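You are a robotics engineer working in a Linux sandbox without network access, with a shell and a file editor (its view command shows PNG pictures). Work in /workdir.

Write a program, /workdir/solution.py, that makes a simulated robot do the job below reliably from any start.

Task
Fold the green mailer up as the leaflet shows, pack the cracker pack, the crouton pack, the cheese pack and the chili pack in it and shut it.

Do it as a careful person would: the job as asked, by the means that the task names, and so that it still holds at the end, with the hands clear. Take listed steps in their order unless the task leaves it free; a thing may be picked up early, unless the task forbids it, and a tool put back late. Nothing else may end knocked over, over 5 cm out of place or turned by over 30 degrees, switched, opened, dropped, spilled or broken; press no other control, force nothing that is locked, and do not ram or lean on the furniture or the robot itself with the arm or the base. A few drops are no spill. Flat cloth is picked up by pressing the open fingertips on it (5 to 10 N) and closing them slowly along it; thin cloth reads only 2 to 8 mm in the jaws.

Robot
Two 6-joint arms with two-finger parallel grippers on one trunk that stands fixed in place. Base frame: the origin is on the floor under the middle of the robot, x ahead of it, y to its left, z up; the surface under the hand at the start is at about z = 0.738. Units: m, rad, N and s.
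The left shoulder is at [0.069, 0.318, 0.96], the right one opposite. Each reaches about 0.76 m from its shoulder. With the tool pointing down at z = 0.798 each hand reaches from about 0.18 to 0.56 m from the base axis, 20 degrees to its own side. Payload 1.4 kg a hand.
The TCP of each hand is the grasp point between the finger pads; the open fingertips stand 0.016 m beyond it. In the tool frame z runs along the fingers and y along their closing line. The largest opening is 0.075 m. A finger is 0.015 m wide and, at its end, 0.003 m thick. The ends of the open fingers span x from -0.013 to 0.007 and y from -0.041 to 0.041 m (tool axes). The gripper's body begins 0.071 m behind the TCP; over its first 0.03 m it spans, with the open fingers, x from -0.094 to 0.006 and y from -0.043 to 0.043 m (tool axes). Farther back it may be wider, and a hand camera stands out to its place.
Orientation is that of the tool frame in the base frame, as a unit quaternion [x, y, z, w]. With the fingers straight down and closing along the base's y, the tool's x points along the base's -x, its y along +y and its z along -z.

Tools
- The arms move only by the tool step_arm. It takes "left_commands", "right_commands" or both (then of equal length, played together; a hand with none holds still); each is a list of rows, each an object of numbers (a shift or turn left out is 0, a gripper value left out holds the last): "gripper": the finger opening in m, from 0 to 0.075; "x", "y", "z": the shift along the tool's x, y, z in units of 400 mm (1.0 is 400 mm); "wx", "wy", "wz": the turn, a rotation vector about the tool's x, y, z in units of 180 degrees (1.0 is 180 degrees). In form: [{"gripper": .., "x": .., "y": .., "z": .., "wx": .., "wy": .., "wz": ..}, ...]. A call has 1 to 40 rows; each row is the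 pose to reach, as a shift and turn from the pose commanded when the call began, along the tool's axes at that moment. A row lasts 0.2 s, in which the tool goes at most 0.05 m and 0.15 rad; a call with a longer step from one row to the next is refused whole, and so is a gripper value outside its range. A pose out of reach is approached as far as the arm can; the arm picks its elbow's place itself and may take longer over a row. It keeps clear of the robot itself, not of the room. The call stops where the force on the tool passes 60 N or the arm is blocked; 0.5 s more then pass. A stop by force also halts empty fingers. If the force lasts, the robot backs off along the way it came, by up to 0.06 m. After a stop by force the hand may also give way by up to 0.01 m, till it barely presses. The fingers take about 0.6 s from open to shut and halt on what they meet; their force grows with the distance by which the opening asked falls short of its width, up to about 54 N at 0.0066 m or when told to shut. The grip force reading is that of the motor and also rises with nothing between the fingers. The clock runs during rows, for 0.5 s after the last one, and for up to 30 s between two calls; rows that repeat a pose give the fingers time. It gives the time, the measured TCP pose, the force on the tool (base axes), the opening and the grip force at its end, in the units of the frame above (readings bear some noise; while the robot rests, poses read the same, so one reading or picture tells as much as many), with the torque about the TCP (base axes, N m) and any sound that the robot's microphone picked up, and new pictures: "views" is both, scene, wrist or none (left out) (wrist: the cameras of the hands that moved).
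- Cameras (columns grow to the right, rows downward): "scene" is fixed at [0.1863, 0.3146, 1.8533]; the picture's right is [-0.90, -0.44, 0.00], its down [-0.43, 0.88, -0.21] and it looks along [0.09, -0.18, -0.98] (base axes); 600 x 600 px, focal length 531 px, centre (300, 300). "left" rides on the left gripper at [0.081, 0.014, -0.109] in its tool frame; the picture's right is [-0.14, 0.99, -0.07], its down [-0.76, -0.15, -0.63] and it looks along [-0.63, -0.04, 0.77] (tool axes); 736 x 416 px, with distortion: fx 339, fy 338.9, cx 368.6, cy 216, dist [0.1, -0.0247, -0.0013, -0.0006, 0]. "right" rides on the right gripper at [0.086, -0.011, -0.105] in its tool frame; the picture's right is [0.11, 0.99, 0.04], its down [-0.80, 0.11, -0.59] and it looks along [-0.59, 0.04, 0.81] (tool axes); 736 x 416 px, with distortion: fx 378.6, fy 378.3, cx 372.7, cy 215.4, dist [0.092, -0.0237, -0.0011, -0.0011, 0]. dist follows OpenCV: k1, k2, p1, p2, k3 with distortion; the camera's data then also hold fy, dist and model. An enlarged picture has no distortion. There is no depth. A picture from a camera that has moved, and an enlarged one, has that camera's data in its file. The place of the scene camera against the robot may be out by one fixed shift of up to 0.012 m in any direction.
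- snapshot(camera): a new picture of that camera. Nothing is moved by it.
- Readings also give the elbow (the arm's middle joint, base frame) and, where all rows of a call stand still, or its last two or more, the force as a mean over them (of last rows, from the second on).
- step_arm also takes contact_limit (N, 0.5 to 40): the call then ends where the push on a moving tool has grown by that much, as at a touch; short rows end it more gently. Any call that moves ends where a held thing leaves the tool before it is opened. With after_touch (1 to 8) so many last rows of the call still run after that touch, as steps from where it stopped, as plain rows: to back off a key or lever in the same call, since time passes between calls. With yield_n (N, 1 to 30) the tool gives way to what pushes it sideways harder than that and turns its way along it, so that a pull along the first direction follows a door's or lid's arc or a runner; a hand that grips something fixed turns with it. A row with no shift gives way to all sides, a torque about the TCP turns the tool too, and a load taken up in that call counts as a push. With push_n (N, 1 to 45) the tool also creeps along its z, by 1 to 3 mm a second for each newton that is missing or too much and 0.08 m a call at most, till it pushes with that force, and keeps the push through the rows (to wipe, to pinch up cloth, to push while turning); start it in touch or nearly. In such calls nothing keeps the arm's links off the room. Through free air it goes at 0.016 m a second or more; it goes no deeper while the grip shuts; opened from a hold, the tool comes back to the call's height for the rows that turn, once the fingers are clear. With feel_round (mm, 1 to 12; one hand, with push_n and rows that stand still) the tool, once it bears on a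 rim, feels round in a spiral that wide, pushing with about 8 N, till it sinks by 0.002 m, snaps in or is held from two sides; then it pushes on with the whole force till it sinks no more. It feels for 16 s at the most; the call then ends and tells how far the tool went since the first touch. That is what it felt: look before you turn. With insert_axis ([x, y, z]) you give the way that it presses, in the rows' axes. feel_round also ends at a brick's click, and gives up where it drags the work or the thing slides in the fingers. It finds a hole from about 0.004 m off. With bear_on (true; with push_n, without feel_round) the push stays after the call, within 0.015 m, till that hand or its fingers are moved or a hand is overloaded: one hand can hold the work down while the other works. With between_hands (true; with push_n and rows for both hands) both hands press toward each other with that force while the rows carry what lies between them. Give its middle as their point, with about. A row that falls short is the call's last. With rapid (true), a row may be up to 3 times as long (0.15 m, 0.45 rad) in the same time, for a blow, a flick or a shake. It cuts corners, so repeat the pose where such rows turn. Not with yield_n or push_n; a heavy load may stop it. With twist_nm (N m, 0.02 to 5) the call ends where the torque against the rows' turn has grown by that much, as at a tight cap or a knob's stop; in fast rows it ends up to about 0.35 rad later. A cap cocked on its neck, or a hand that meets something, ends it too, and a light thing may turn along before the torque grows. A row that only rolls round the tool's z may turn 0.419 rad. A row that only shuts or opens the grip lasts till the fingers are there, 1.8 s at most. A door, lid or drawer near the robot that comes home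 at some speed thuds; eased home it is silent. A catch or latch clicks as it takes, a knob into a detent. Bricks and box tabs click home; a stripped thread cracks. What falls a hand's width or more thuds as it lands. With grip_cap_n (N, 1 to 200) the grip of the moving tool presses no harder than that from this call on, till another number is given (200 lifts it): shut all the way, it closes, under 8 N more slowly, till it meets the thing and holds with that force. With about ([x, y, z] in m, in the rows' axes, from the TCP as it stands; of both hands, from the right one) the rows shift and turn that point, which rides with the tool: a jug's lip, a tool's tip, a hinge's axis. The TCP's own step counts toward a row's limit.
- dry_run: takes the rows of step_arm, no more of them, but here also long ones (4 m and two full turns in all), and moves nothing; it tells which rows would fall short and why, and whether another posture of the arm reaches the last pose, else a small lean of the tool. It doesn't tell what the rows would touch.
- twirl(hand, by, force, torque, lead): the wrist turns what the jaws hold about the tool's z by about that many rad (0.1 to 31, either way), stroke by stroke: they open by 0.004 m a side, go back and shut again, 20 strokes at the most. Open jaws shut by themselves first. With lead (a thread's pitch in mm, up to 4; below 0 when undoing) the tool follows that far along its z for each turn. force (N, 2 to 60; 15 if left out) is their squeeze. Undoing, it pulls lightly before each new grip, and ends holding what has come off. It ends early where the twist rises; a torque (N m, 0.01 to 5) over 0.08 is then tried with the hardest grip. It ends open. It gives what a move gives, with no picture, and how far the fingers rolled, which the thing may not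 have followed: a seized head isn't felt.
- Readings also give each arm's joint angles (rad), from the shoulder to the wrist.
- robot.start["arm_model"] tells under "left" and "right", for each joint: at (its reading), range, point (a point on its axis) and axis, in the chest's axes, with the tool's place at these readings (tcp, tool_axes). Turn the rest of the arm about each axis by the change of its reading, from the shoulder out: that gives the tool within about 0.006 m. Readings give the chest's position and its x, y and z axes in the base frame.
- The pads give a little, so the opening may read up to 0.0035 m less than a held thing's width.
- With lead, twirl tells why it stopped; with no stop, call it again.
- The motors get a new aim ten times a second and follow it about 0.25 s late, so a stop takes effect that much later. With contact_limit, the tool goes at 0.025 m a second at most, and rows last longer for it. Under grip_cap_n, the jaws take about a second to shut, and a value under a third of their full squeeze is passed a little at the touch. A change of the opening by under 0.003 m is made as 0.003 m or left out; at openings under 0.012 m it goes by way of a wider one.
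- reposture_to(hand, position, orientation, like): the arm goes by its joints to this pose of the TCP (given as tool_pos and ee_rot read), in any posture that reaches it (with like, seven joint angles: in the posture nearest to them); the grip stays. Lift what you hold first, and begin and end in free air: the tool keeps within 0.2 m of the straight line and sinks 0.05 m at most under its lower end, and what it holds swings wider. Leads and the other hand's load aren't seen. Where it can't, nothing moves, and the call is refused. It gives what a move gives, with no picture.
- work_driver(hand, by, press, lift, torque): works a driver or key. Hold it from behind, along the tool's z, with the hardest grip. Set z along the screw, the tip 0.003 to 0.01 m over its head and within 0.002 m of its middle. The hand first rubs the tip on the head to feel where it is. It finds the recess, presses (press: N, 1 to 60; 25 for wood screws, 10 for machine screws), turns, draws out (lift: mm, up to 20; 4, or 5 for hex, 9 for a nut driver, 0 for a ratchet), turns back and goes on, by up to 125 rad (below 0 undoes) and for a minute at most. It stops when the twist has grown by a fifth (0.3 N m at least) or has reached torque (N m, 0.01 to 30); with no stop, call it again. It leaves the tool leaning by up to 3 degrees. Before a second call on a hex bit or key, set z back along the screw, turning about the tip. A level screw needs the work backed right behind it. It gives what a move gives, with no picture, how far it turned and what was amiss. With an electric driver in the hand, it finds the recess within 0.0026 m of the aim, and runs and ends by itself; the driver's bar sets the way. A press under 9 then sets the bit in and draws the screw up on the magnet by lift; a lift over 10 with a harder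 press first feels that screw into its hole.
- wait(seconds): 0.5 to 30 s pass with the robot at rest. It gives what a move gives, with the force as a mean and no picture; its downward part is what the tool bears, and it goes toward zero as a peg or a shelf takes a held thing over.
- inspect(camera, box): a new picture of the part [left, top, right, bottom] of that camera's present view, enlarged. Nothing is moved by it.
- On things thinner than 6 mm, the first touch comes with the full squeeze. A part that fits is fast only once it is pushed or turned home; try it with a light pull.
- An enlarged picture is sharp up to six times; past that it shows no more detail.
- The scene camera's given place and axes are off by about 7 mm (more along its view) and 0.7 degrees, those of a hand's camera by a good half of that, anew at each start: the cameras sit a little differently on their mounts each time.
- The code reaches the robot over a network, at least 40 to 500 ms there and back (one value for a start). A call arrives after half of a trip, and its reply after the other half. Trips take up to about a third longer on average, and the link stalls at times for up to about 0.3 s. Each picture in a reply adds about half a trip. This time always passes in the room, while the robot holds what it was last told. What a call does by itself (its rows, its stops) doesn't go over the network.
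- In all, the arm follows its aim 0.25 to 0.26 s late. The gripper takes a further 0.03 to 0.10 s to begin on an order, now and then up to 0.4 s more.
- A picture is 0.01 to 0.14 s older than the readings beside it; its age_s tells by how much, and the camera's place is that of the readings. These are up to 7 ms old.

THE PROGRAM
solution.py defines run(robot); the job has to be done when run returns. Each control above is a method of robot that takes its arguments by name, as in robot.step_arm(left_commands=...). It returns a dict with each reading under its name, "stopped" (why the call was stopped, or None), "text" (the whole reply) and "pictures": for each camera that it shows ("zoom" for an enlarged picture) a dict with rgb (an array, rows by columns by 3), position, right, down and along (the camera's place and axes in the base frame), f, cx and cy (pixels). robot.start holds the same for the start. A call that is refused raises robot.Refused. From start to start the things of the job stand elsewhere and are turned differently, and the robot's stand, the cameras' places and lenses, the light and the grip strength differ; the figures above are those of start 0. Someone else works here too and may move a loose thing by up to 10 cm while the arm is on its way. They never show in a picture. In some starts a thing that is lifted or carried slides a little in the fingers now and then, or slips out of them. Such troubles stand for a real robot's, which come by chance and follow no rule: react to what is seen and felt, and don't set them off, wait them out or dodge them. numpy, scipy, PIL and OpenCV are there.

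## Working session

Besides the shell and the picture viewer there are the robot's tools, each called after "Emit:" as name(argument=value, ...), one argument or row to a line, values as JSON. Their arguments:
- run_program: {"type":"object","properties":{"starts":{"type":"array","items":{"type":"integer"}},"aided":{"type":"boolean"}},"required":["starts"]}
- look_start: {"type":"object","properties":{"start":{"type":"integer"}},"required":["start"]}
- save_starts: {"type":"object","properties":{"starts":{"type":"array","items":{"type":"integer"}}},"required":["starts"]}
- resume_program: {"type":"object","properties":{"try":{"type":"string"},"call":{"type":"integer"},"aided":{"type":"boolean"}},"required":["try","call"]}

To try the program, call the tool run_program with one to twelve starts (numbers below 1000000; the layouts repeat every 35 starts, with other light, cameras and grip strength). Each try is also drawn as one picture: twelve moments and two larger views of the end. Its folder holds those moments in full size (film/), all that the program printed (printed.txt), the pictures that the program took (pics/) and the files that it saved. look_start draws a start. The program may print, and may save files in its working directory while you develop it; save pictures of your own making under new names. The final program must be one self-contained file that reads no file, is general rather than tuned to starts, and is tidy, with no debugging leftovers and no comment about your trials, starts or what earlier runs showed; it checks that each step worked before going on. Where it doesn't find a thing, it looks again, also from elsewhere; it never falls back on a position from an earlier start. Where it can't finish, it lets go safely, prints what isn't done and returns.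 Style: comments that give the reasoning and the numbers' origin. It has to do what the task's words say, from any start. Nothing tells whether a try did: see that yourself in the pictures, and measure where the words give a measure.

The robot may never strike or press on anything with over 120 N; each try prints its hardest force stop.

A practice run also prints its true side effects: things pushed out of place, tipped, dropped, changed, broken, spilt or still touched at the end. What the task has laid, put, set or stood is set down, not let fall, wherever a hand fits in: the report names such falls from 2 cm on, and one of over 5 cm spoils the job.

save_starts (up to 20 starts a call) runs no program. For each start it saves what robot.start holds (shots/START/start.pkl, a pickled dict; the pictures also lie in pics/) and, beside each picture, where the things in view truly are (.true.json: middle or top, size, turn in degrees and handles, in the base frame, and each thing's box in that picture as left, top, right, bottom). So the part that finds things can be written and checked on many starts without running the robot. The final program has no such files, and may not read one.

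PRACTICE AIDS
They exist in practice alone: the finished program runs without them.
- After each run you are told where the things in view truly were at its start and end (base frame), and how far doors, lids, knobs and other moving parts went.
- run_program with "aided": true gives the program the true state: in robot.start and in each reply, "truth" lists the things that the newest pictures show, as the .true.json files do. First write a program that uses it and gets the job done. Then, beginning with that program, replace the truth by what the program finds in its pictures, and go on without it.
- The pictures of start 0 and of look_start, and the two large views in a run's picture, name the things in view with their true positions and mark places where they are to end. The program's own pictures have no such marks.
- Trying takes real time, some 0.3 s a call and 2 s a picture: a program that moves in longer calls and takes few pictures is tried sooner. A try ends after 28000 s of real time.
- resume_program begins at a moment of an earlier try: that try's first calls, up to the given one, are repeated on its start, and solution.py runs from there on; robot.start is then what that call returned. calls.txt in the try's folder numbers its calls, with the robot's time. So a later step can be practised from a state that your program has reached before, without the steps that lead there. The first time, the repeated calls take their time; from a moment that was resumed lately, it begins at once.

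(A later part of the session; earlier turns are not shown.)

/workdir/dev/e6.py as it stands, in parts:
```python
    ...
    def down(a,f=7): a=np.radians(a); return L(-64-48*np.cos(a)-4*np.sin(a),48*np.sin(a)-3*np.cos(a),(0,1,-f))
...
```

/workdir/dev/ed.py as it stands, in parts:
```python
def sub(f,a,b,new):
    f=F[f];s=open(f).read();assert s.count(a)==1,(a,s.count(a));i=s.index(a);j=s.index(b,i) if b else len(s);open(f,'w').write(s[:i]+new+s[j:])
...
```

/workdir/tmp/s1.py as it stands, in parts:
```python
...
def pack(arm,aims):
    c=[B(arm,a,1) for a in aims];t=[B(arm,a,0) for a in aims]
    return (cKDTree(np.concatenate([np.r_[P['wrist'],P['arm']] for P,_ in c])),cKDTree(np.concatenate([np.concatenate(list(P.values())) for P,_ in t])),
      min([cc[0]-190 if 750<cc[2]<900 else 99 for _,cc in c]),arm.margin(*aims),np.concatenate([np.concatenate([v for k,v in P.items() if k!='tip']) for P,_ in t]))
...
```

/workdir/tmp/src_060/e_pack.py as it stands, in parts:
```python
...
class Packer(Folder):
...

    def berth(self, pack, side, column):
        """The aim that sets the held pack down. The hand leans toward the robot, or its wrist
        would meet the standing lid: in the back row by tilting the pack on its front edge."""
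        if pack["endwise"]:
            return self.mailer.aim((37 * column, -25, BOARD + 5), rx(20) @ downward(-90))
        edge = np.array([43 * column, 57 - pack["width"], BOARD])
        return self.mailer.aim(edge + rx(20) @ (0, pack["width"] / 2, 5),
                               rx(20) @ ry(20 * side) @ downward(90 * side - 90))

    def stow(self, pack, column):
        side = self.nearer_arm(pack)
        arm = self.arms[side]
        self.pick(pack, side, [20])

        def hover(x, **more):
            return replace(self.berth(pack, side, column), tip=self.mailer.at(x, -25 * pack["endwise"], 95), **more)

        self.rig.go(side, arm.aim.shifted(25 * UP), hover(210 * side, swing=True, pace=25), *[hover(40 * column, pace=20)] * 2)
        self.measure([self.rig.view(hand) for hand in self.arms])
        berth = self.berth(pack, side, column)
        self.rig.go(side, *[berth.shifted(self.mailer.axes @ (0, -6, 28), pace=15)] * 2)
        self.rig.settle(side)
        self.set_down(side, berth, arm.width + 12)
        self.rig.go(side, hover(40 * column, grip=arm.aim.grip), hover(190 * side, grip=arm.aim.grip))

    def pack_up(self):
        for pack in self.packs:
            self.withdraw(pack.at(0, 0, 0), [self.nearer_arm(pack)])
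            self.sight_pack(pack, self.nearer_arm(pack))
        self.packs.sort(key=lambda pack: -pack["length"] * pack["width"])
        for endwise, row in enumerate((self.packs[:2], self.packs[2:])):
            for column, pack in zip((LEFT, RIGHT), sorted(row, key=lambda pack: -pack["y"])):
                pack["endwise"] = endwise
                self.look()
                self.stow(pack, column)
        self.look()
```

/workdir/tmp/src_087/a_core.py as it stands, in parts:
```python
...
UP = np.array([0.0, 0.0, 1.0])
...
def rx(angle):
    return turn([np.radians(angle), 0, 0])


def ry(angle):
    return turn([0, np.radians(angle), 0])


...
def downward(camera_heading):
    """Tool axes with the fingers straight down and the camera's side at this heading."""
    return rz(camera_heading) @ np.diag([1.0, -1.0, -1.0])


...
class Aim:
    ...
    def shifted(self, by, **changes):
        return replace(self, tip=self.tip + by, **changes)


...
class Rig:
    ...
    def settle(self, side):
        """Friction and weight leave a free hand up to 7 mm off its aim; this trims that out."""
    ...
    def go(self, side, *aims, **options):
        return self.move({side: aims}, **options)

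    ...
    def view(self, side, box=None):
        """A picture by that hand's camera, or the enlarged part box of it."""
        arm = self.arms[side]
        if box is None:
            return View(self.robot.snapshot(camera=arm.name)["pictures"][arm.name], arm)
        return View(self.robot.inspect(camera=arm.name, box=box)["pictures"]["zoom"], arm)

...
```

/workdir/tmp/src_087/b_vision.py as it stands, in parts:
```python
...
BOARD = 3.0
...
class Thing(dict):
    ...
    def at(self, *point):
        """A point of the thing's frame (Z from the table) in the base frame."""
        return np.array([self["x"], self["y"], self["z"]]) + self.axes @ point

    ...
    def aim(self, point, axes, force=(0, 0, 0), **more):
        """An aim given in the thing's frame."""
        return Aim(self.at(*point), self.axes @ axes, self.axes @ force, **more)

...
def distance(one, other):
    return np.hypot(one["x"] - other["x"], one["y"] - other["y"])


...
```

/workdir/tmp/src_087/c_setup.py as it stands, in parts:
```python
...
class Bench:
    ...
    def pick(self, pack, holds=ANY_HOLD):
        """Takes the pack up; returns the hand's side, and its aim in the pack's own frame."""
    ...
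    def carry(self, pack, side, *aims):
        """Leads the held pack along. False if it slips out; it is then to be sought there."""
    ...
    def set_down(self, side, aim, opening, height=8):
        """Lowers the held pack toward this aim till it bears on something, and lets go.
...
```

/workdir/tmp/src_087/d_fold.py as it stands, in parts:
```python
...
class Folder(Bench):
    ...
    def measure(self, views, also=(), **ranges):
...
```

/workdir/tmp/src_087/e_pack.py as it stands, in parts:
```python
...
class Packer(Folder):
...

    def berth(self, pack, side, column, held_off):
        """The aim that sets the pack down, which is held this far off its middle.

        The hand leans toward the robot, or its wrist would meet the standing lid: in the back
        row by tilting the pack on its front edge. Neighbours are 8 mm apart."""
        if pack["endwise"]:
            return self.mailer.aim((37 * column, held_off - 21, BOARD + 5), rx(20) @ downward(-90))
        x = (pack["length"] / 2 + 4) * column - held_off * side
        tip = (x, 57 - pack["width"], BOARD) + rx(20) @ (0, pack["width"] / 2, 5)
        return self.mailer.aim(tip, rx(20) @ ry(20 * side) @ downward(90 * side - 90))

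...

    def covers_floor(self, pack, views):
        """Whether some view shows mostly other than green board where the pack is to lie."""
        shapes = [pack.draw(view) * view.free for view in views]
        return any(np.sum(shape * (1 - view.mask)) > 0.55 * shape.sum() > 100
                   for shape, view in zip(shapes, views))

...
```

```bash
cd /workdir && python3 - <<'E'
exec(open('dev/ed.py').read())
sub('e','    def berth(','    def covers_floor','''    def berth(self, pack, side, column):
        """The aim that sets the pack down. Even the longest then ends 9 mm short of the wing.

        The hand leans toward the robot, or its wrist would meet the standing lid: in the back
        row by tilting the pack on its front edge. There it also leans to its own side, so that
        its pads hold the pack 3 mm that way from the tips."""
        if pack["endwise"]:
            return self.mailer.aim((37 * column, -21, BOARD + 5), rx(20) @ downward(-90))
        edge = (42 * column - 3 * side, 57 - pack["width"], BOARD)
        return self.mailer.aim(edge + rx(20) @ (0, pack["width"] / 2, 5),
                               rx(20) @ ry(20 * side) @ downward(90 * side - 90))

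    def stow(self, pack, column):
        """Carries the pack to its berth and marks it as stowed, unless it slips out on the way."""
        def hover(x, **more):
            tip = self.mailer.at(x, -25 * pack["endwise"], 88)
            return replace(self.berth(pack, side, column), tip=tip, pace=25, **more)

        side, _ = self.pick(pack, [(20, pack["endwise"])])
        arm = self.arms[side]
        rise = 80 if distance(pack, self.mailer) < 200 else 25
        if not (self.carry(pack, side, arm.aim.shifted(rise * UP), hover(210 * side, swing=True))
                and self.carry(pack, side, *[hover(40 * column)] * 2)):
            return
        self.measure([self.rig.view(hand) for hand in self.arms])
        berth = self.berth(pack, side, column)
        if not self.carry(pack, side, hover(40 * column),
                          *[berth.shifted(self.mailer.axes @ (0, -6, 28), pace=15)] * 2):
            return
        self.rig.settle(side)
        self.set_down(side, berth, arm.width + 12)
        self.rig.go(side, hover(40 * column, grip=arm.aim.grip), hover(190 * side, grip=arm.aim.grip))
        pack.update(x=berth.tip[0], y=berth.tip[1], yaw=self.mailer["yaw"], stowed=True)

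''')
E
cat dev/ed.py; cat dev/sec.sh; W=170 K='tuck_in|shoehorn|LOOK|raise' bash dev/sec.sh 087_43 packed shut | head -60
```

```text
def sub(f,a,b,new):
    f=F[f];s=open(f).read();assert s.count(a)==1,(a,s.count(a));i=s.index(a);j=s.index(b,i) if b else len(s);open(f,'w').write(s[:i]+new+s[j:])
def rep(f,a,b):
    f=F[f];s=open(f).read();assert s.count(a)==1,(a,s.count(a));open(f,'w').write(s.replace(a,b))
import glob
F={x[4]:x for x in glob.glob('src/*.py')};F['h']='dev/hook.py'
#!/bin/bash
# sec.sh run_start from to : part of a log
sed -n "/CK $2 /,/CK $3 /p" runs/${1/_/_start}/log.txt | sed 's/out of reach, approached as far as the arm can//; s/the commanded pose is now the measured one//' | (if [ -n "$T" ]; then sed -E 's/ (bw|fw|[lr](be|fe|iw|ow|wt))=[-0-9?\/]*//g'; else cat; fi) | (if [ -n "$K" ]; then sed -E "s/ ($K)=[-0-9?\/]*//g"; else cat; fi) | grep -vE "${V:-^REAL}" | cut -c1-${W:-150}
CK packed #720 t=1271 est(426.9 2.1 -87.6) d(-4.9 -0.1 -2.1 0.6) tilt0 fw=?/88 bw=?/88 l=?/4 lfe=90/90 lbe=?/90 low=90/90 lwt=91/90 liw=89/90 llw=6/0 rfe=90/90 rbe=?/90 r
   P 720  che[-33 -31  10] -0 t0 chi[ 36 -26  10] 2 t0 cra[43 29 10] -0 t0 cro[-45  25  10] 3 t0
 #723 square_up:12 l tip[-35 -65 45] off[0 1 2] w36 F[0.1 -0.1 -0.3] d(-0 -5 1) bw=89 fw=89 lbe=90 lfe=90 liw=89 low=90 lwt=91 rfe=90 riw=89
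 #724 pinch:3 l tip[-36 -66 43] off[-1 -1 1] w3 F[0.1 0. 0.1] d(-0 -3 1) bw=89 fw=89 lbe=90 lfe=90 liw=89 low=90 lwt=91 rfe=90 riw=89
 #725 square_up:14 l tip[-37 -96 43] off[0 0 0] w3 F[0.8 0.4 -1.7] d(3 -35 -1) bw=89 fw=89 lbe=90 lfe=90 liw=89 low=90 lwt=91 rfe=90 riw=89
 #726 let_go:4 l tip[-35 -66 43] off[0 0 0] w25 F[-0. -0. 0.] d(2 -3 1) bw=89 fw=89 lbe=90 lfe=90 liw=89 low=90 lwt=91 rfe=90 riw=89
LOOK 0.2s #731 t=1287 est(395.3 -0.1 -90.0) d(-3.3 -1.9 -2.1 1.0) tilt0 fw=?/88 bw=?/88 l=?/4 lfe=90/90 lbe=?/90 low=90/90 lwt=91/90 liw=89/90 llw=6/0 rfe=90/90 rbe=?/90 
 #735 grip:6 r tip[129 58 146] off[0 0 1] w36 F[-0.3 0.3 -0.7] d(2 -3 1) bw=89 fw=89 rbe=90 rfe=90 riw=89 rlw=6 row=90 rwt=90
 #736 pinch:3 r tip[128 57 145] off[0 -1 0] w2 F[-0.3 0.4 -0.7] d(3 -6 2) bw=90 fw=89 l=4 rbe=90 rfe=90 riw=89 rlw=1 row=90 rwt=90
 #740 grip:6 l tip[-128 58 144] off[0 0 -1] w36 F[-0. 0.1 -0.3] d(3 -7 2) lbe=90 llw=6 low=90 lwt=91 l=4 rbe=90 riw=89 rlw=2 row=90 rwt=90
 #741 pinch:3 l tip[-128 57 144] off[0 -1 -1] w2 F[-0. 0.2 -0.2] d(1 -4 1) lbe=90 low=90 lwt=91 l=4 rbe=90 riw=89 row=90 rwt=90
 #742 both:1 l tip[-89 36 152] off[0 8 7] w2 F[0.4 -0.7 2.7] d(-3 9 -1) TILT4 lbe=90 liw=89 llw=97 low=90 lwt=91 l=-2 rbe=90 rlw=93 rwt=90
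 #743 both:1 l tip[-89 -6 114] off[0 1 -2] w2 F[-0.5 -2.7 -1.2] d(-3 0 0) lfe=90 liw=89 llw=95 low=90 lwt=91 rfe=90 riw=89 rlw=94 row=90 rwt=90
 #744 both:1 l tip[-91 -22 83] off[0 1 0] w3 F[-0.3 -1. -5.3] d(-2 0 1) lfe=90 liw=89 llw=92 low=90 lwt=91 rfe=90 riw=89 rlw=92 row=90 rwt=90
 #745 pinch:3 r tip[89 -20 88] off[-2 2 5] w2 F[0. -0.4 -5.4] d(-2 0 1) lfe=90 liw=89 llw=92 low=90 lwt=91 rfe=90 riw=89 rlw=92 row=90 rwt=90
 #746 leave_wing:2 l tip[-91 -21 84] off[-1 1 1] w20 F[-0.1 -0.9 0.3] d(-2 0 1) lfe=90 liw=89 llw=88 low=90 lwt=91 rfe=90 riw=89 rlw=92 row=90 rwt=90
 #747 leave_wing:3 l tip[-200 -42 152] off[1 0 -2] w20 F[-0.2 0.1 -0.3] d(-2 0 1) fw=89 llw=88 l=49 rbe=90 rfe=90 riw=89 rlw=92 row=90 rwt=90 tf=-11
LOOK 0.3s #749 t=1330 est(465.6 -3.4 -89.3) d(-5.6 5.4 -2.1 0.3) tilt0 fw=89/88 bw=91/88 l=49/50 tf=-11/0 lfe=?/90 lbe=?/90 low=?/90 lwt=?/90 liw=?/90 llw=?/89 rfe=90/90 
 #753 grip:6 l tip[-46 -53 165] off[-1 -2 -3] w48 F[0.2 0.8 -0.8] d(-6 -6 0) fw=89 llw=88 l=49 rbe=90 rfe=90 riw=89 rlw=92 row=90 rwt=90 tf=-11
 #754 pinch:3 l tip[-44 -50 167] off[1 0 -1] w5 F[-1. -1.6 1.8] d(-5 -5 -1) fw=89 llw=88 l=48 rbe=90 rfe=90 riw=89 rlw=91 row=90 rwt=90 tf=-10
 #755 leave_wing:2 r tip[88 -27 86] off[2 0 -2] w20 F[-0.4 0.6 -0.8] d(-6 -4 0) fw=89 llw=88 l=46 rbe=90 rfe=90 riw=89 rlw=88 row=90 rwt=90
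 #756 leave_wing:3 r tip[195 -46 156] off[-1 1 -2] w20 F[0.1 -1.8 1.1] d(-6 -4 0) fw=89 lfe=90 liw=89 llw=88 lwt=91 l=46 rfe=90 rlw=88 rwt=90
 #757 lower_lid:10 l tip[-46 -79 121] off[-1 1 0] w2 F[0.3 0.2 -3.1] d(-7 -3 0) fw=89 lfe=90 liw=89 llw=88 low=90 lwt=91 l=68 rlw=88 rwt=90 tf=-6
LOOK 0.2s #759 t=1354 est(469.6 5.7 -89.7) d(-6.6 -1.7 -2.1 0.7) tilt0 fw=90/88 bw=?/88 l=68/71 tf=-6/0 lfe=90/90 lbe=90/90 low=90/90 lwt=91/90 liw=89/90 llw=88/89 rfe=?/
 #764 lower_lid:12 r tip[59 -27 101] off[-1 0 0] w0 F[0.4 -0.3 -2.9] d(2 -7 1) fw=90 llw=88 l=69 rbe=90 rfe=90 riw=89 rlw=88 row=90 rwt=90 tf=-8
 #765 lower_lid:14 l tip[-135 -130 178] off[2 0 0] w50 F[2.1 7.8 -4.9] d(3 -8 1) bw=91 fw=90 l=70 rbe=90 rfe=90 riw=89 rlw=88 row=90 rwt=90
 #766 bend_flap:7 r tip[62 -36 64] off[2 -2 -2] w0 F[-0.5 0.7 -20.3] d(4 -9 1) bw=91 fw=90 l=88 rbe=90 rfe=90 riw=89 rlw=89 row=90 rwt=90
LOOK 0.3s #768 t=1376 est(464.8 -1.2 -90.4) d(-3.8 3.2 -2.1 1.4) tilt0 fw=90/88 bw=91/88 l=88/92 lfe=?/90 lbe=?/90 low=?/90 lwt=?/90 liw=?/90 llw=?/89 rfe=90/90 rbe=90/90
 #772 bend_flap:10 l tip[35 -102 81] off[0 0 1] w0 F[0. -0. -0.1] d(-3 -4 1) bw=91 fw=90 l=88 rbe=90 rfe=90 riw=89 rlw=89 row=90 rwt=90
 #773 bend_flap:11 l tip[35 -106 65] off[0 0 -3] w0 F[-1.6 -1. 2.6] d(-2 0 1) bw=91 fw=91 l=88 rbe=90 rfe=90 riw=89 rlw=89 row=90 rwt=90 tf=15
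 #774 bend_flap:12 l tip[-43 -142 149] off[2 0 -2] w0 F[-1.8 -1. 3.1] d(-2 0 1) bw=91 fw=91 l=88 rbe=90 rfe=90 riw=89 rlw=89 row=90 rwt=90 tf=15
 #776 bend_flap:14 r tip[59 -16 121] off[-1 -1 -2] w0 F[1. -0.1 1. ] d(3 -10 1) bw=91 fw=91 l=63 rbe=90 rfe=90 riw=89 rlw=88 row=90 rwt=90 tf=16
 #779 flap_seen:2 l tip[-200 -82 149] off[0 -2 -1] w75 F[-0.2 -0. 1.6] d(3 -10 1) lfe=90 liw=89 llw=88 low=90 lwt=91 rfe=90 riw=89 rlw=88 row=90 rwt=90
LOOK 2.0s #781 t=1409 est(457.9 -4.8 -89.8) d(-2.9 0.8 -2.1 0.8) tilt0 fw=?/88 bw=?/88 l=?/68 tf=?/11 lfe=90/90 lbe=?/90 low=90/90 lwt=91/90 liw=89/90 llw=88/89 rfe=90/90
 #782 tuck_in:2 r tip[144 -1 121] off[0 -1 1] w0 F[0.4 0. 1. ] d(-1 -3 1) llw=88 lwt=91 l=63 rbe=90 rfe=90 riw=89 rlw=88 row=90 rwt=90 tf=16
 #787 tuck_in:3 r tip[101 -1 62] off[2 -1 -4] w0 F[-0.5 0.6 -25.5] d(-1 -3 1) bw=91 fw=91 l=63 rbe=90 rfe=90 riw=86 rlw=88 row=90 rwt=95 tf=16
 #793 shoehorn:7 l tip[38 -130 111] off[0 0 3] w0 F[0.7 0.2 -1.1] d(-1 -3 1) bw=91 fw=91 l=63 rbe=90 rfe=90 riw=86 rlw=88 row=90 rwt=95 tf=16
 #794 shoehorn:10 l tip[31 -80 86] off[-7 -2 4] w0 F[3.8 6.4 -5.5] d(1 11 -5) bw=86 fw=91 l=63 rbe=90 rfe=90 riw=85 rlw=88 row=90 rwt=95 tf=56
 #795 shoehorn:12 l tip[34 -47 84] off[-4 3 6] w0 F[2.1 4.2 -2.3] d(1 12 -5) bw=86 fw=91 l=52 rbe=90 rfe=90 riw=85 rlw=88 row=90 rwt=95 tf=94
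 #796 shoehorn:17 l tip[37 -44 56] off[-1 11 8] w0 F[2.3 0.4 -3.9] d(1 12 -5) bw=88 fw=89 l=60 rbe=90 rfe=90 riw=85 rlw=88 row=90 rwt=95 tf=106
 #802 tuck_in:12 r tip[55 -3 115] off[-5 25 18] w0 F[-1.4 -2.4 -11.4] d(3 11 -5) bw=89 fw=88 l=60 rbe=90 rfe=90 riw=85 rlw=88 row=90 rwt=94 tf=107
 #803 tuck_in:15 l tip[-34 -94 134] off[-2 -4 -4] w0 F[-0.2 0. -0.1] d(16 -8 -34) bw=91 fw=89 l=75 rbe=90 rfe=90 riw=85 rlw=89 row=90 rwt=94 tf=52
 #804 tuck_in:17 r tip[61 -36 68] off[1 -2 1] w0 F[-0.9 1. -9.8] d(11 -11 -34) bw=91 fw=91 l=87 rbe=90 rfe=90 riw=85 rlw=89 row=90 rwt=94 tf=51
 #807 flap_seen:2 l tip[-200 -81 150] off[0 -1 0] w75 F[-0.2 -0.2 1.6] d(8 -15 -36) lfe=90 llw=88 lwt=91 rbe=90 rfe=90 riw=85 rlw=88 row=90 rwt=94 tf=51
LOOK 2.0s #809 t=1469 est(445.4 -13.8 -126.4) d(-2.4 0.8 -2.1 0.4) tilt0 fw=?/88 bw=?/88 l=?/65 tf=51/49 lfe=90/90 lbe=?/90 low=?/90 lwt=91/90 liw=?/90 llw=88/89 rfe=90/9
 #810 tuck_in:2 r tip[145 1 119] off[1 1 -1] w0 F[-1.2 -0.2 -0.9] d(1 -2 0) bw=91 fw=91 l=62 rbe=90 rfe=90 riw=85 rlw=88 row=90 rwt=94 tf=51
 #814 tuck_in:3 r tip[105 -5 56] off[6 -5 -10] w0 F[1.7 0.6 -23.1] d(1 -2 0) bw=91 fw=91 l=61 rbe=90 rfe=90 riw=85 rlw=88 row=90 rwt=95 tf=51
 #818 raise_lid:8 l tip[38 -142 69] off[0 0 0] w0 F[-0.3 -0.5 0.7] d(1 -2 0) bw=91 fw=91 l=61 rbe=90 rfe=90 riw=85 rlw=88 row=90 rwt=95 tf=51
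 #819 raise_lid:9 l tip[38 -85 104] off[0 6 1] w0 F[-0.6 -1.1 1.4] d(1 -2 0) bw=90 fw=91 l=52 rbe=90 rfe=90 riw=85 rlw=88 row=90 rwt=95 tf=60
   > LIMIT 821 left 0 [ -8.5  55.2  39.9  98.7  23.3 116.8] flap_seen
 #821 flap_seen:2 l tip[-220 -37 150] off[-20 43 0] w75 F[2.9 -7.3 4.5] d(1 -2 0) bw=90 fw=91 l=52 rbe=90 rfe=90 riw=85 rlw=88 row=90 rwt=95 tf=60
LOOK 0.9s #822 t=1498 est(445.6 -20.0 -125.2) d(-2.6 7.0 -2.1 -0.8) tilt0 fw=91/88 bw=90/88 l=52/57 tf=60/50 lfe=?/90 lbe=?/90 low=?/90 lwt=?/90 liw=?/90 llw=?/89 rfe=90/
 #826 shoehorn:7 l tip[38 -116 100] off[0 1 1] w0 F[0.1 -0. -0.1] d(-4 -6 -1) bw=90 fw=91 l=52 rbe=90 rfe=90 riw=85 rlw=88 row=90 rwt=95 tf=60
 #827 shoehorn:10 l tip[39 -56 91] off[1 22 9] w0 F[-0.3 1.7 -0.7] d(-4 -6 -1) bw=88 fw=91 l=43 rbe=90 rfe=90 riw=85 rlw=87 row=90 rwt=95 tf=104
 #828 shoehorn:12 l tip[40 -39 87] off[2 11 9] w0 F[-0.1 2.6 -0.9] d(-4 -6 -1) bw=88 fw=91 l=41 rbe=90 rfe=90 riw=85 rlw=87 row=90 rwt=95 tf=119
 #829 shoehorn:17 l tip[38 -49 50] off[0 6 2] w0 F[0.2 -0.1 -1.8] d(-5 2 -4) bw=88 fw=90 l=61 rbe=90 rfe=90 riw=85 rlw=88 row=90 rwt=95 tf=112
 #835 tuck_in:12 r tip[60 -21 95] off[0 8 -2] w0 F[-0.8 -1.8 -6.9] d(-2 4 -7) bw=89 fw=87 l=73 rbe=90 rfe=90 riw=85 rlw=88 row=90 rwt=94 tf=115
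 #836 tuck_in:15 l tip[-32 -94 128] off[0 -4 -10] w0 F[-1.1 -2. 3.6] d(21 -2 -13) bw=91 fw=89 l=84 rbe=90 rfe=90 riw=85 rlw=89 row=90 rwt=94 tf=95
 #837 tuck_in:17 r tip[65 -34 62] off[5 0 -5] w0 F[0.2 0. -7. ] d(6 -0 -13) bw=91 fw=89 l=91 rbe=90 rfe=90 riw=85 rlw=89 row=90 rwt=94 tf=88
   > LIMIT 840 left 0 [ -9.1  53.1  43.5  96.5  23.8 115. ] flap_seen
```

```bash
cd /workdir && cat src/d_fold.py
```

```text
# ---------------------------------------------------------------- folding

# Postures of the hand that holds: its lean, how far that is toward the lid, and its roll.
LOW, LEANING, HIGH, STEEP, OUTWARD = (50, 0, 0), (40, 0, 0), (29, 0, 0), (20, 0, 90), (37, 0, 90)
BOARD_GRIP = 50


class Crease:
    """The circle about a crease, in the mailer's frame: out along the flat panel, then up."""

    def __init__(self, centre, out, length, up=UP):
        self.centre, self.out, self.up = np.array(centre, float), np.array(out, float), up
        self.length = length

    def along(self, angle):
        return cos(angle) * self.out + sin(angle) * self.up

    def at(self, angle, radius, behind=0.0):
        return self.centre + radius * self.along(angle) - behind * self.along(angle + 90)

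    def angle_of(self, point):
        way = point - self.centre
        return (heading((way @ self.out, way @ self.up)) + 90) % 360 - 90

    def push(self, angle, radius, rest=0.0):
        """The force that folds it this far from where it rests. A new crease is a spring for 13
        degrees, a folded one for more; past that it yields at 1.2 N mm per mm of its length."""
        share = np.clip((angle - rest) / (13 + 0.8 * rest), 0, 1)
        return 1.2 * self.length / radius * share * self.along(angle + 90)


def front_crease(x):
    return Crease((x, -64, 1.5), (0, -1, 0), 200)


class Folder(Bench):
    """Folds the tray. Card springs back by nearly half, so what has to stand by itself is
    folded well past its place; and the light blank is held down for every fold."""

    def look(self, sides=(LEFT, RIGHT), target=None, also=(), earlier=(), **ranges):
        """Measures where the mailer stands and the named creases, each within its range."""
        self.withdraw(target, sides)
        return self.measure([*earlier, *map(self.rig.view, sides)], also, **ranges)

    def measure(self, views, also=(), **ranges):
        ranges = {name.replace("_", " "): span for name, span in ranges.items()}
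        angles = [dict(zip(ranges, values)) for values in product(
            *(np.arange(low, high + 1, 3.0 * len(ranges)) for low, high in ranges.values()))]

        def fit(mailer):
            mailer = mailer.scanned(views, angles, 4).fitted(views, STANCE + tuple(ranges) + also, (8, 4))
            return mailer.scanned(views, angles, 2).fitted(views, STANCE + tuple(ranges) + also, (4, 2))

        fits = [fit(self.mailer)]
        # A true fit leaves a doubt of 0.1 at most. With more, the mailer may have been moved.
        if fits[0].doubt(views) > 0.13:
            stances = [{name: self.mailer[name] + d for name, d in zip(STANCE, by)}
                       for by in product(range(-120, 121, 30), range(-120, 121, 30), range(-40, 41, 20))]
            fits.append(fit(self.mailer.scanned(views, stances, 12).fitted(views, STANCE, (12, 8))))
        self.mailer = min(fits, key=lambda mailer: mailer.mismatch(views))
        return views

    def square(self, x):
        """The stance square before the robot at this distance, or as near as the table allows."""
        ahead, aside, _ = self.table.ahead
        return dict(x=max(x, 68 + (self.table.edge + 100 * abs(aside)) / ahead), y=0, yaw=-90)

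    def hold_down(self, side, point, posture, press=20, tilt=0):
        """Presses the board down at this point, the hand leaning out of the other's way."""
        lean, toward, roll = side * np.array(posture)
        axes = rx(tilt) @ rz(toward) @ ry(lean) @ downward(roll - toward - 90)
        for _ in range(4):
            aim = self.mailer.aim((*point, BOARD), axes, pace=10)
            self.come_down(side, *[replace(aim, force=-f * UP) for f in (0, 3, press)], height=110)
            self.look([-side])
            if np.linalg.norm(self.mailer.at(*point, BOARD) - aim.tip) < 20:
                return
            self.let_go(side)
            self.look()
        raise Trouble("the mailer won't stay under the hand that holds it")

    def pinch(self, side):
        """Shuts the fingers where they are; tells whether there is board between them."""
        arm = self.arms[side]
        self.rig.go(side, *[replace(arm.aim, grip=0)] * 2, grip_cap_n=BOARD_GRIP)
        return 0.8 < arm.width < 8

    def let_go(self, side):
        arm = self.arms[side]
        if 0.8 < arm.width < 20:
            eased = Aim(*arm.place())
            self.rig.go(side, eased, replace(eased, grip=25))
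        if arm.aim.tip[2] < self.mailer["z"] + 150:
            self.lift_off(side, 110 * UP)
        self.withdraw(sides=[side])

    def braced(self, side, *aims, **options):
        """Leads a hand through its aims while the other, which holds the mailer, pushes back:
        the mailer slides under less than a third of the force that presses it down."""
        hold = self.arms[-side].aim
        backing = [replace(hold, force=hold.force * UP - aim.force * (0.7, 0.7, 0)) for aim in aims]
        return self.rig.move({side: aims, -side: backing}, **options)

    def grip(self, side, aim_at, lead=0, **ranges):
        """Grips a raised panel at aim_at(), coming the last lead mm along the fingers. After a
        miss, it measures the mailer anew."""
        for _ in range(3):
            ready = replace(aim_at(), grip=36 + lead / 4, pace=10)
            before = ready.shifted(-lead * ready.axes[:, 2])
            self.come_down(side, before, ready, height=65 - lead / 2)
            if self.pinch(side):
                return
            self.rig.go(side, ready, before)
            self.let_go(side)
            self.look([side], **ranges)
        raise Trouble("the mailer won't be gripped")

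    def prise(self, side, crease, radius, rest, axes):
        """Lifts a panel that lies (nearly) flat, so that it keeps a gap to get under.

        No finger fits under it. The jaws open, and the outer finger's pad, which grips twice as
        well as its back, pushes on the edge toward the crease and takes it up by friction."""
        def aim(angle, push=6.0, down=0.0, back=0):
            force = bool(push) * crease.push(angle, radius, rest) - push * crease.along(angle)
            return self.mailer.aim(crease.at(angle, radius + back) - pad - depth * UP, axes,
                                   force - down * UP, grip=74, pace=6)

        axes = turn(np.radians(5) * np.cross(UP, crease.out)) @ axes   # the other finger clears
        pad = 37 * axes[:, 1] * np.sign(axes[:, 1] @ crease.out)
        depth = crease.at(rest, radius)[2]
        self.come_down(side, *[aim(rest, 0, 2.5, 7)] * 3, height=45)
        self.braced(side, *[aim(rest, down=down) for down in (2.5, 1, 1)],
                    *map(aim, np.arange(rest + 4, 50, 4)), aim(50), aim(50, 0))
        self.lift_off(side, self.mailer.axes @ (35 * crease.out + 30 * UP))

    def tip_up(self, side, crease, angle):
        """Starts a crease that is too stiff to be prised. The other hand holds the panel down,
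        and this one, which grips the mailer, tips all the rest up about the crease."""
        def aim(tilt, share=0):
            spin = turn(np.radians(tilt) * self.mailer.axes @ np.cross(crease.out, UP))
            return replace(level, tip=pivot + spin @ (level.tip - pivot), axes=spin @ level.axes,
                           force=self.mailer.axes @ crease.push(tilt, lever) * share)

        level, pivot = self.arms[side].aim, self.mailer.at(*crease.centre)
        lever = (self.mailer.local(level.tip) - crease.centre) @ crease.out
        while angle > 35 and self.arms[side].margin(aim(angle, 1)) < 0:
            angle -= 2
        rest = 0.6 * (angle - 12)
        self.rig.go(side, *[aim(tilt, 1) for tilt in np.linspace(0, angle, 8)], *[aim(angle, 1)] * 4,
                    aim((angle + rest) / 2, 0.5), aim(rest + 3))
        self.lift_off(-side, self.mailer.axes @ (70 * -side, 0, 70))
        self.rig.go(side, *map(aim, np.linspace(rest, 0, 4)))
        for hand in (-side, side):
            self.let_go(hand)

    def fold_over(self, side, crease, radius, axes, opening, rest, goal):
        """Pushes a panel that stands off the table over to the goal: with the side of the shut
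        fingers or, if they have an opening, with the outer one's pad."""
        def aim(a, point, force, pace):
            grip, tipped = opening * np.interp(a, (45, 95), (1, 0.4)), rx(np.interp(a, (25, 55), (-tilt, 0)))
            return self.mailer.aim(point - (grip / 2 or -3) * tipped @ crease.out, tipped @ axes, force,
                                   grip=grip, pace=pace)

        def under(a, back=0):
            """The fingertip hangs past the edge, and pushes against it while it could slip."""
            against = np.interp(a, (35, 65), (2 + crease.length / radius, 0)) * (rest < 45)
            force = crease.push(a, radius, rest) - against * crease.along(a)
            return aim(a, crease.at(a, radius) + (1 + back) * crease.out + depth * axes[:, 2],
                       force * (not back), 10)

        def over(a, gain=1.0):
            return aim(a, crease.at(a, lever, 1.5), gain * crease.push(a, lever, rest), 8)

        # Where the edge lies under 60 mm from the robot's chest, the hand tilts away from that.
        tilt = np.clip((CHEST + 60 - self.mailer.at(*crease.at(rest, radius))[0]) / 1.5, 0, 9)
        lever = radius - 16
        depth = min(crease.at(rest, radius)[2] - opening * sin(tilt), 16)
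        before = under(rest, 9 + 0.2 * rest - tilt / 2)
        if not self.come_down(side, before, before, *map(under, np.arange(rest, 85, 10)),
                              *[over(a, 0.8) for a in np.linspace(95, goal, 6)], height=45):
            return
        # The arm is a soft spring, so the force is trimmed till the fingertip is where it belongs.
        gain = 0.8
        for _ in range(3):
            reached = crease.angle_of(self.mailer.local(self.arms[side].place()[0]))
            lag = np.radians(crease.angle_of(self.mailer.local(over(goal).tip)) - reached) * lever
            gain = np.clip(gain + 0.3 * lag / np.linalg.norm(crease.push(goal, lever)), 0, 3)
            self.rig.go(side, *[over(goal, gain)] * 5)
        self.rig.go(side, *[over(a, gain * share) for a, share in ((goal - 20, 0.6), (100, 0.2))],
                    under(70, 12), under(70, 20).shifted(35 * UP, pace=30))

    def stand_up(self, name, side, fold, wanted, goals, also=(), target=None):
        """Folds a panel of the held blank, by fold(rest, goal), till it stands at the wanted
        angle by itself. If the farthest goal leaves it short, the next steps draw it upright."""
        goal = goals[0]
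        for _ in range(10):
            rest = self.mailer[name]
            if rest >= (wanted if goal < goals[1] else 58):
                self.let_go(-side)
                return
            if rest > 58:
                goal = min(goal + 1.6 * (wanted + 3 - rest), goals[1])
            self.look([side], target, also, fold(rest, goal) or (), **{name: (0, 110)})
        raise Trouble(f"the {name} won't stay folded")

    def back_ear(self, side):
        def fold(rest, goal):
            # From 11 degrees on, its edge stands high enough for a fingertip to pass under.
            if rest > 11:
                self.fold_over(side, crease, 59.5, ry(15 * side) @ axes, 0, rest, goal)
            else:
                self.prise(side, crease, 59.5, max(rest, 0), axes)
            # Only a camera inside the crease's line sees the upright ear against the table.
            inside = self.mailer.at(80 * side, 190 - self.mailer["x"], 0)[1]
            self.rig.go(side, *[self.outlook(side, target, inside)] * 2)
            return [self.rig.view(side)]

        crease = Crease((100 * side, 86, 1.5), (side, 0, 0), 59)
        # On a far table the hands reach only if they lean toward the robot.
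        tilt = np.interp(self.mailer["x"], (380, 500), (0, 31))
        axes, target = rx(tilt) @ downward(-90), self.mailer.at(*crease.at(100, 60))
        # The second time, the holding hand has to keep clear of the ear that stands already.
        self.hold_down(-side, *(((0, 86), LEANING) if side == LEFT else ((-55, 86), STEEP)), tilt=tilt)
        self.stand_up(SIDE_NAME[side] + " back ear", side, fold, 80, (155, 168), target=target)

    def ear_aim(self, side, angle, lean, press=0, corner=False, **more):
        """The grip on a back ear with the back wall at this angle, leaning toward the robot.

        Its middle is 56 mm from the crease and 52 degrees ahead of the wall. At the upright
        wall, only a grip on the ear's upper corner leaves the front ear room to come down."""
        radius, ahead = (66, 35) if corner else (56, 52)
        crease = Crease((100 * side, 64, 1.5), (0, 1, 0), 200)
        axes = rx(lean) @ downward(-90)
        tip = crease.at(angle + ahead, radius) + axes @ (4, 0, 12)
        return self.mailer.aim(tip, axes, -press * UP, pace=7, **more)

    def ear_lean(self, angle):
        """The least lean at which both hands reach, and keep their sloping side off the lid."""
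        for lean in np.arange(np.clip(angle - 52, -15, 29), 30, 3):
            if all(arm.margin(self.ear_aim(side, angle, lean, corner=angle > 25).shifted(up * UP)) > 0.1
                   for side, arm in self.arms.items() for up in (0, 110)):
                break
        return lean

    def grip_wall(self, side, out, lean, press):
        """Holds the front wall upright: pushed outward even lightly, it would lose some fold."""
        def aim(angle=None, down=0):
            angle = angle or self.mailer["front wall"]
            axes = rx(90 - angle) @ ry(lean * side) @ downward(90 * side - 90)
            return self.mailer.aim(front_crease(out * side).at(angle, 37), axes, -down * UP, pace=10)

        self.grip(side, aim, 25, front_wall=(30, 110))
        self.rig.go(side, aim(88), aim(88, press))

    def start_crease(self, name, side, crease, hold, take, angle):
        """Tips the mailer up by the hand on this side till the panel stays raised. It keeps 0.6
        of what it is folded past 12 degrees; half of it will do, less 3 for the soft arm."""
        for more in (0, 4, 7):
            self.hold_down(-side, *hold)
            take()
            self.tip_up(side, crease, angle + more)
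            self.look(**{name: (0, 50)})
            if self.mailer[name] > (angle - 12) / 2 - 4:
                return
        raise Trouble(f"the {name} won't come off the table")

    def front_wall(self):
        self.start_crease("front wall", LEFT, Crease((0, -64, 1.5), (0, 1, 0), 200), ((25, -80), OUTWARD),
                          partial(self.grip, LEFT, lambda: self.ear_aim(LEFT, 0, self.ear_lean(0))), 54)
        # With the jaws open, the hand stays 40 mm farther from the robot's chest.
        fold = partial(self.fold_over, LEFT, front_crease(-40), 62.4, ry(-25) @ downward(180), 74)
        self.hold_down(RIGHT, (8, 5), HIGH, 24)
        # Past 137 degrees its ears would meet the flat side walls.
        self.stand_up("front wall", LEFT, fold, 75, (135, 137))

    def front_ear(self, side):
        """Sweeps the ear round against the standing wall, which the other hand grips."""
        def sweep(rest, goal):
            def aim(angle, share=1.0):
                return self.mailer.aim(crease.at(angle, 42, 5), axes,
                                       share * crease.push(angle, 42, rest), pace=9)

            stands, wall = self.mailer["front wall"], front_crease(100 * side)
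            crease = Crease(wall.at(stands, 20), (side, 0, 0), 59, wall.along(stands + 90))
            # Leaning outward by 43 degrees sets the fingers' sloping edge upright.
            axes = rx(90 - stands) @ ry(43 * side) @ downward(90 * side - 90)
            self.come_down(side, *map(aim, np.linspace(rest - 24, goal, 15)), height=75)
            self.rig.go(side, *[aim(goal)] * 10)
            self.rig.go(side, *[aim(a, (a - 80) / 100) for a in np.linspace(goal, 60, 6)],
                        aim(50).shifted(75 * UP, force=0 * UP, pace=30))

        self.grip_wall(-side, 25, 32, 10)
        self.mailer["front wall"] = 88
        self.look([side], also=("front wall",))
        self.stand_up(SIDE_NAME[side] + " front ear", side, sweep, 80, (152, 180), ("front wall",))
        self.look(also=("front wall",))

    def lift_side(self, side):
        self.square_up(35, min(self.mailer["x"], WORK_X), ("front wall",))   # never toward the leaflet
        self.start_crease(SIDE_NAME[side] + " outer wall", -side,
                          Crease((103.2 * side, 0, 1.5), (-side, 0, 0), 130), ((130 * side, 20), LOW, 18),
                          partial(self.grip_wall, -side, 50, 40, 0), 45)

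    def back_wall(self):
        """Both hands turn the back wall up by its ears, and the right one stays to hold it: with
        its ears in, this wall can't be folded past upright. False if an ear escaped them."""
        angle = start = min(self.mailer["back wall"], 80)
        while angle < 83:
            # A stroke turns the hands to a lean of 38 degrees, midway between front ears and lid.
            lean, aim = self.ear_lean(angle), partial(self.ear_aim, corner=angle > 25)
            for side, arm in self.arms.items():
                ready = aim(side, angle, lean, grip=30)
                if angle == start:
                    self.come_down(side, ready, height=45)
                else:
                    loose = replace(arm.aim, force=0 * UP)
                    self.rig.go(side, loose, replace(loose, grip=30), ready, ready)
                if not self.pinch(side):
                    return False
                self.rig.go(side, aim(side, angle, lean, 4))
            turns = np.linspace(0, min(38 - lean, 88 - angle), 6)
            if angle > 30:      # once the lid is off the table, they draw the mailer straight
                self.mailer.update(self.square(WORK_X))
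            self.rig.move({side: [aim(side, angle + a, lean + a, 4) for a in turns] for side in self.arms})
            angle, lean = angle + turns[-1], lean + turns[-1]
        # In a light grip the ears can turn, so they come down on the floor and don't tip it.
        for press, cap in ((7, 12), (5, BOARD_GRIP)):
            self.rig.move({side: [aim(side, 91, lean + 93 - angle, press)] * 4 for side in self.arms},
                          grip_cap_n=cap)
        pinned = self.pin_ears()
        self.let_go(LEFT)
        self.look([LEFT], back_wall=(40, 95), front_wall=(70, 95))
        return pinned

    def ease_back(self, side, crease, gauge, start):
        """Turns a hand about the crease till the angle gauge(tip, axes) is 4 degrees less than at
        the joint readings start. Friction swallows small moves, so it goes by the readings."""
        arm, pivot = self.arms[side], self.mailer.at(*crease.centre)
        for _ in range(12):
            lack = wrap(gauge(*arm.place(start)) - 4 - gauge(*arm.place()))
            if abs(lack) < 0.8:
                break
            spin = turn(np.radians(np.clip(lack, -2, 2)) * self.mailer.axes @ np.cross(crease.out, UP))
            self.rig.go(side, *[replace(arm.aim, tip=pivot + spin @ (arm.aim.tip - pivot),
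                                        axes=arm.aim.axes if arm.aim.grip else spin @ arm.aim.axes)] * 2)

    def pin_ears(self):
        """The right hand holds both walls: its rail bears the front ear down, and its fingertips
        grip the back one. A side wall closes only between walls at 85 to 90 degrees, so each is
        turned till its ears stand on the floor, at 92, and eased back from there."""
        def aim(angle, press):
            # The rail's edge lies on the ear 22 mm from the wall: 64 mm from the wall's crease
            # and 20 degrees ahead of it.
            axes = rx(54) @ downward(-90)
            return self.mailer.aim(front.at(angle + 20, 64) - axes @ RAIL, axes,
                                   -press * front.along(min(angle, 90) + 10), grip=30, pace=5, at=RAIL)

        def by_rail(tip, axes):
            return front.angle_of(self.mailer.local(tip + axes @ RAIL))

        def by_grip(_, axes):
            return back.angle_of(back.centre + axes[:, 2] @ self.mailer.axes)

        front, back = front_crease(99), Crease((-100, 64, 1.5), (0, 1, 0), 200)
        arm, stands, upright = self.arms[RIGHT], self.mailer["front wall"], self.arms[LEFT].read
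        loose = replace(arm.aim, force=0 * UP)
        self.rig.go(RIGHT, loose, replace(loose, grip=30), aim(stands, 0).shifted(8 * UP),
                    aim(stands, 7), aim(stands, 7), aim(97, 7), aim(97, 7))
        self.ease_back(RIGHT, front, by_rail, arm.read)
        self.ease_back(LEFT, back, by_grip, upright)
        return self.pinch(RIGHT)

    def roll_side(self, side):
        """Raises the outer wall, rolls the inner one over the ears and squeezes its tabs home.

        The shut hand comes under the flap tilted, and opens as it lifts, so that its upper finger
        folds the inner wall over. Then it turns upright about the lower finger, which backs the
        outer wall, and slides down."""
        def aim(out, up, tilt, grip, inward, down, **more):
            axes = ry(tilt * side) @ rx(47) @ downward(-90)      # leaning clear of the lid
            tip = np.array([side * (103.2 + out), 25, up]) + side * grip / 2 * axes[:, 1]
            return self.mailer.aim(tip, axes, (-side * inward, 0, -down), grip=grip, pace=7, **more)

        def bear(opening, press):
            return aim(opening / 2 - 3.4 if opening < 10 else 2, 12, 0, opening, 0, press, at=RAIL)

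        path = [aim(*row) for row in (
            (160, 12, 50, 0, 0, 0), (112, 12, 50, 0, 0.5, 0), (90, 55, 50, 0, 1, -0.8),
            (65, 62, 50, 36, 1.5, -0.5), (45, 50, 50, 60, 2, 0), (2, 48, 50, 60, 2.5, 1.5),
            (2, 48, 35, 50, 2.5, 2.5), (2, 46, 20, 45, 2, 3.5), (2, 35, 10, 42, 1.5, 3.5),
            (2, 20, 0, 42, 1.5, 2))]
        arm, clicks = self.arms[side], self.rig.clicks
        self.come_down(side, path[0], height=80)
        self.braced(side, *path, *[bear(42, 22)] * 3, bear(36, 15))
        for press in (25, 30, 35):
            # The tabs scrape the floor and have to lift the inner wall by 2 mm, which the pads'
            # friction hinders. Each squeeze gains some; the double wall reads 9 mm at last.
            for _ in range(10):
                self.braced(side, *[bear(min(arm.width + 8, 30), 8)] * 3, *[bear(0, 8)] * 3,
                            *[bear(0, 3)] * 3, grip_cap_n=200)
                if arm.width < 10.5:
                    break
            self.braced(side, *[bear(0, press)] * 4, *[bear(20, press)] * 3, grip_cap_n=4)
            if self.rig.clicks > clicks:
                self.rig.go(side, bear(0, 10), bear(0, 10), grip_cap_n=BOARD_GRIP)
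                self.mailer.update({f"{SIDE_NAME[side]} {part}": 90 for part in (
                    "outer wall", "wall top", "inner wall", "front ear", "back ear")})
                return True
        self.braced(side, *path[::-1])
        self.lift_off(side, 90 * UP)
        return False

    def loose_walls(self, *sides):
        return tuple(f"{SIDE_NAME[side]} {part}" for side in sides
                     for part in ("outer wall", "wall top", "inner wall"))

    def left_wall(self):
        """Sets the back wall up and locks it with the left wall, on which the left hand stays."""
        for least in (82, 82, 81, 79):      # the cameras tell the walls' angles within 3 degrees
            self.look(also=self.loose_walls(LEFT, RIGHT) + ("front wall",), back_wall=(0, 75))
            if (self.back_wall() and min(self.mailer["front wall"], self.mailer["back wall"]) > least
                    and self.roll_side(LEFT)):
                self.mailer.update({"front wall": 88, "back wall": 88})
                self.let_go(RIGHT)
                return
            for side in self.arms:
                self.let_go(side)
        raise Trouble("the left wall's tabs won't click home")

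    def right_wall(self):
        for _ in range(3):
            self.look([RIGHT], also=self.loose_walls(RIGHT)[1:] + ("lid",), right_outer_wall=(0, 60))
            if self.roll_side(RIGHT):
                for side in self.arms:
                    self.let_go(side)
                self.look(also=("lid",))
                return
        raise Trouble("the right wall's tabs won't click home")

    def square_up(self, tolerance, x=WORK_X, also=("lid",)):
        """Draws the mailer back into place by its front wall, if a corner is that far off."""
        def aim(mailer, **more):
            angle = mailer["front wall"]
            return mailer.aim(front_crease(-35).at(angle, 41), rx(90 - angle) @ ry(-32) @ downward(180),
                              pace=8, **more)

        for _ in range(3):
            goal = self.mailer.but(self.square(x))
            if all(np.linalg.norm(goal.at(end, 64, 0) - self.mailer.at(end, 64, 0)) < tolerance
                   for end in (-100, 100)):
                return
            self.come_down(LEFT, aim(self.mailer, grip=36), height=55)
            if self.pinch(LEFT):
                self.rig.go(LEFT, aim(self.mailer, force=2 * UP), aim(goal, force=2 * UP), aim(goal))
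                self.mailer = goal
            self.let_go(LEFT)
            self.look(also=also)

    def fold_tray(self):
        self.back_ear(LEFT)
        self.back_ear(RIGHT)
        self.front_wall()
        self.front_ear(LEFT)
        self.front_ear(RIGHT)
        self.lift_side(LEFT)
        self.lift_side(RIGHT)
        self.left_wall()
        self.right_wall()
```

```bash
cd /workdir && for d in runs/087_start* runs/086_start*; do echo -n "${d#runs/} "; grep -E 'shoehorn:(7|17)|tuck_in:(12|15|17)' $d/log.txt | sed -E 's/.*(shoehorn|tuck_in):([0-9]+) . tip\[(\S+) (\S+) (\S+)\] off\[\S+ (\S+) (\S+)\].*(d\([^)]*\)).* l=(\S+).*/\2:[\4 \5]\8l\9/' | cut -c1-40 | tr '\n' ' '; echo; done | cut -c1-230
```

```text
087_start36 7:[-132 102]d(14 4 -3)l63 17:[-53 50]d(14 5 -4)l60 12:[-17 106]d(14 5 -4)l68 15:[-93 128]d(15 -1 -5)l77 17:[-36 64]d(20 -5 -5)l91 
087_start38 7:[-128 111]d(-2 6 -1)l62 17:[-53 55]d(-2 6 -1)l60 12:[-19 104]d(-2 6 -1)l68 15:[-92 133]d(-2 2 -3)l74 17:[-36 62]d(2 -1 -3)l92 
087_start41 7:[-130 100]d(-13 9 2)l65 17:[-51 52]d(-13 9 2)l60 12:[-17 104]d(-13 9 2)l67 15:[-92 132]d(-13 5 0)l75 17:[-32 61]d(-8 1 -1)l91 
087_start43 7:[-130 111]d(-1 -3 1)l63 17:[-44 56]d(1 12 -5)l60 12:[-3 115]d(3 11 -5)l60 15:[-94 134]d(16 -8 -34)l75 17:[-36 68]d(11 -11 -34)l87 7:[-116 100]d(-4 -6 -1)l52 17:[-49 50]d(-5 2 -4)l61 12:[-21 95]d(-2 4 -7)l73 15:[-94 1
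087_start44 7:[-132 98]d(14 10 -3)l65 17:[-53 52]d(14 10 -3)l50 12:[-23 102]d(14 11 -3)l71 15:[-95 130]d(16 -1 -3)l86 17:[-43 63]d(16 -1 -3)l91 
087_start47 7:[-129 108]d(4 -10 -1)l63 17:[-52 54]d(4 -10 -1)l59 12:[-14 104]d(4 -10 -1)l67 15:[-94 133]d(9 -16 -4)l81 17:[-33 64]d(12 -19 -5)l91 
087_start48 7:[-134 93]d(-15 -9 3)l68 17:[-50 49]d(-15 -8 3)l49 12:[-14 100]d(-15 -8 3)l69 15:[-95 129]d(-17 -13 2)l78 17:[-27 64]d(-17 -13 2)l89 
087_start49 7:[-135 87]d(-8 8 2)l70 17:[-46 53]d(-9 17 -2)l60 12:[-19 101]d(-9 17 -3)l70 15:[-94 128]d(1 8 -3)l80 17:[-36 63]d(-0 6 -3)l91 
087_start51 7:[-134 95]d(-15 -1 2)l69 17:[-52 53]d(-15 -1 2)l61 12:[-18 103]d(-15 -0 2)l68 15:[-94 137]d(-9 -8 -0)l79 17:[-36 61]d(-7 -9 -0)l91 
087_start52 7:[-134 97]d(-8 1 1)l66 17:[-51 51]d(-8 2 1)l60 12:[-18 102]d(-8 3 1)l69 15:[-93 132]d(-1 -3 -2)l80 17:[-38 61]d(2 -6 -3)l91 
087_start53 7:[-129 106]d(3 2 -2)l63 17:[-52 53]d(3 4 -3)l60 12:[-16 104]d(3 4 -3)l68 15:[-94 132]d(9 1 -7)l79 17:[-36 64]d(12 -5 -9)l91 
087_start54 7:[-134 88]d(5 -12 0)l69 17:[-49 53]d(5 -10 -1)l60 12:[-21 105]d(5 -10 -1)l69 15:[-91 132]d(10 -15 -3)l78 17:[-40 63]d(15 -18 -4)l91 
086_start35 7:[-128 109]d(-5 -8 1)l63 17:[-54 55]d(-5 -7 1)l58 12:[-17 102]d(-5 -7 1)l68 15:[-92 135]d(-1 -10 -2)l77 17:[-37 62]d(3 -15 -4)l91 
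086_start37 7:[-134 96]d(2 -8 -0)l66 17:[-52 52]d(2 -8 -0)l56 12:[-13 103]d(2 -7 -0)l67 15:[-91 131]d(2 -13 -4)l78 17:[-36 62]d(2 -14 -4)l91 
086_start39 7:[-132 104]d(-14 -1 1)l65 17:[-52 52]d(-14 -1 1)l59 12:[-20 103]d(-14 -1 1)l68 15:[-95 129]d(-12 -5 -0)l74 17:[-38 62]d(-7 -8 -1)l92 
086_start40 7:[-133 92]d(-3 8 1)l71 17:[-50 51]d(-3 9 1)l47 12:[-9 102]d(-3 9 1)l66 15:[-92 130]d(-3 6 1)l77 17:[-27 62]d(-3 6 1)l91 
086_start41 
086_start45 7:[-131 102]d(-19 -4 3)l64 17:[-52 52]d(-19 -3 3)l60 12:[-11 103]d(-19 -3 3)l66 15:[-95 128]d(-19 -11 -0)l78 17:[-33 62]d(-19 -11 -0)l91 
086_start47 
086_start48 
086_start49 
086_start52 
086_start53 
086_start54 
```

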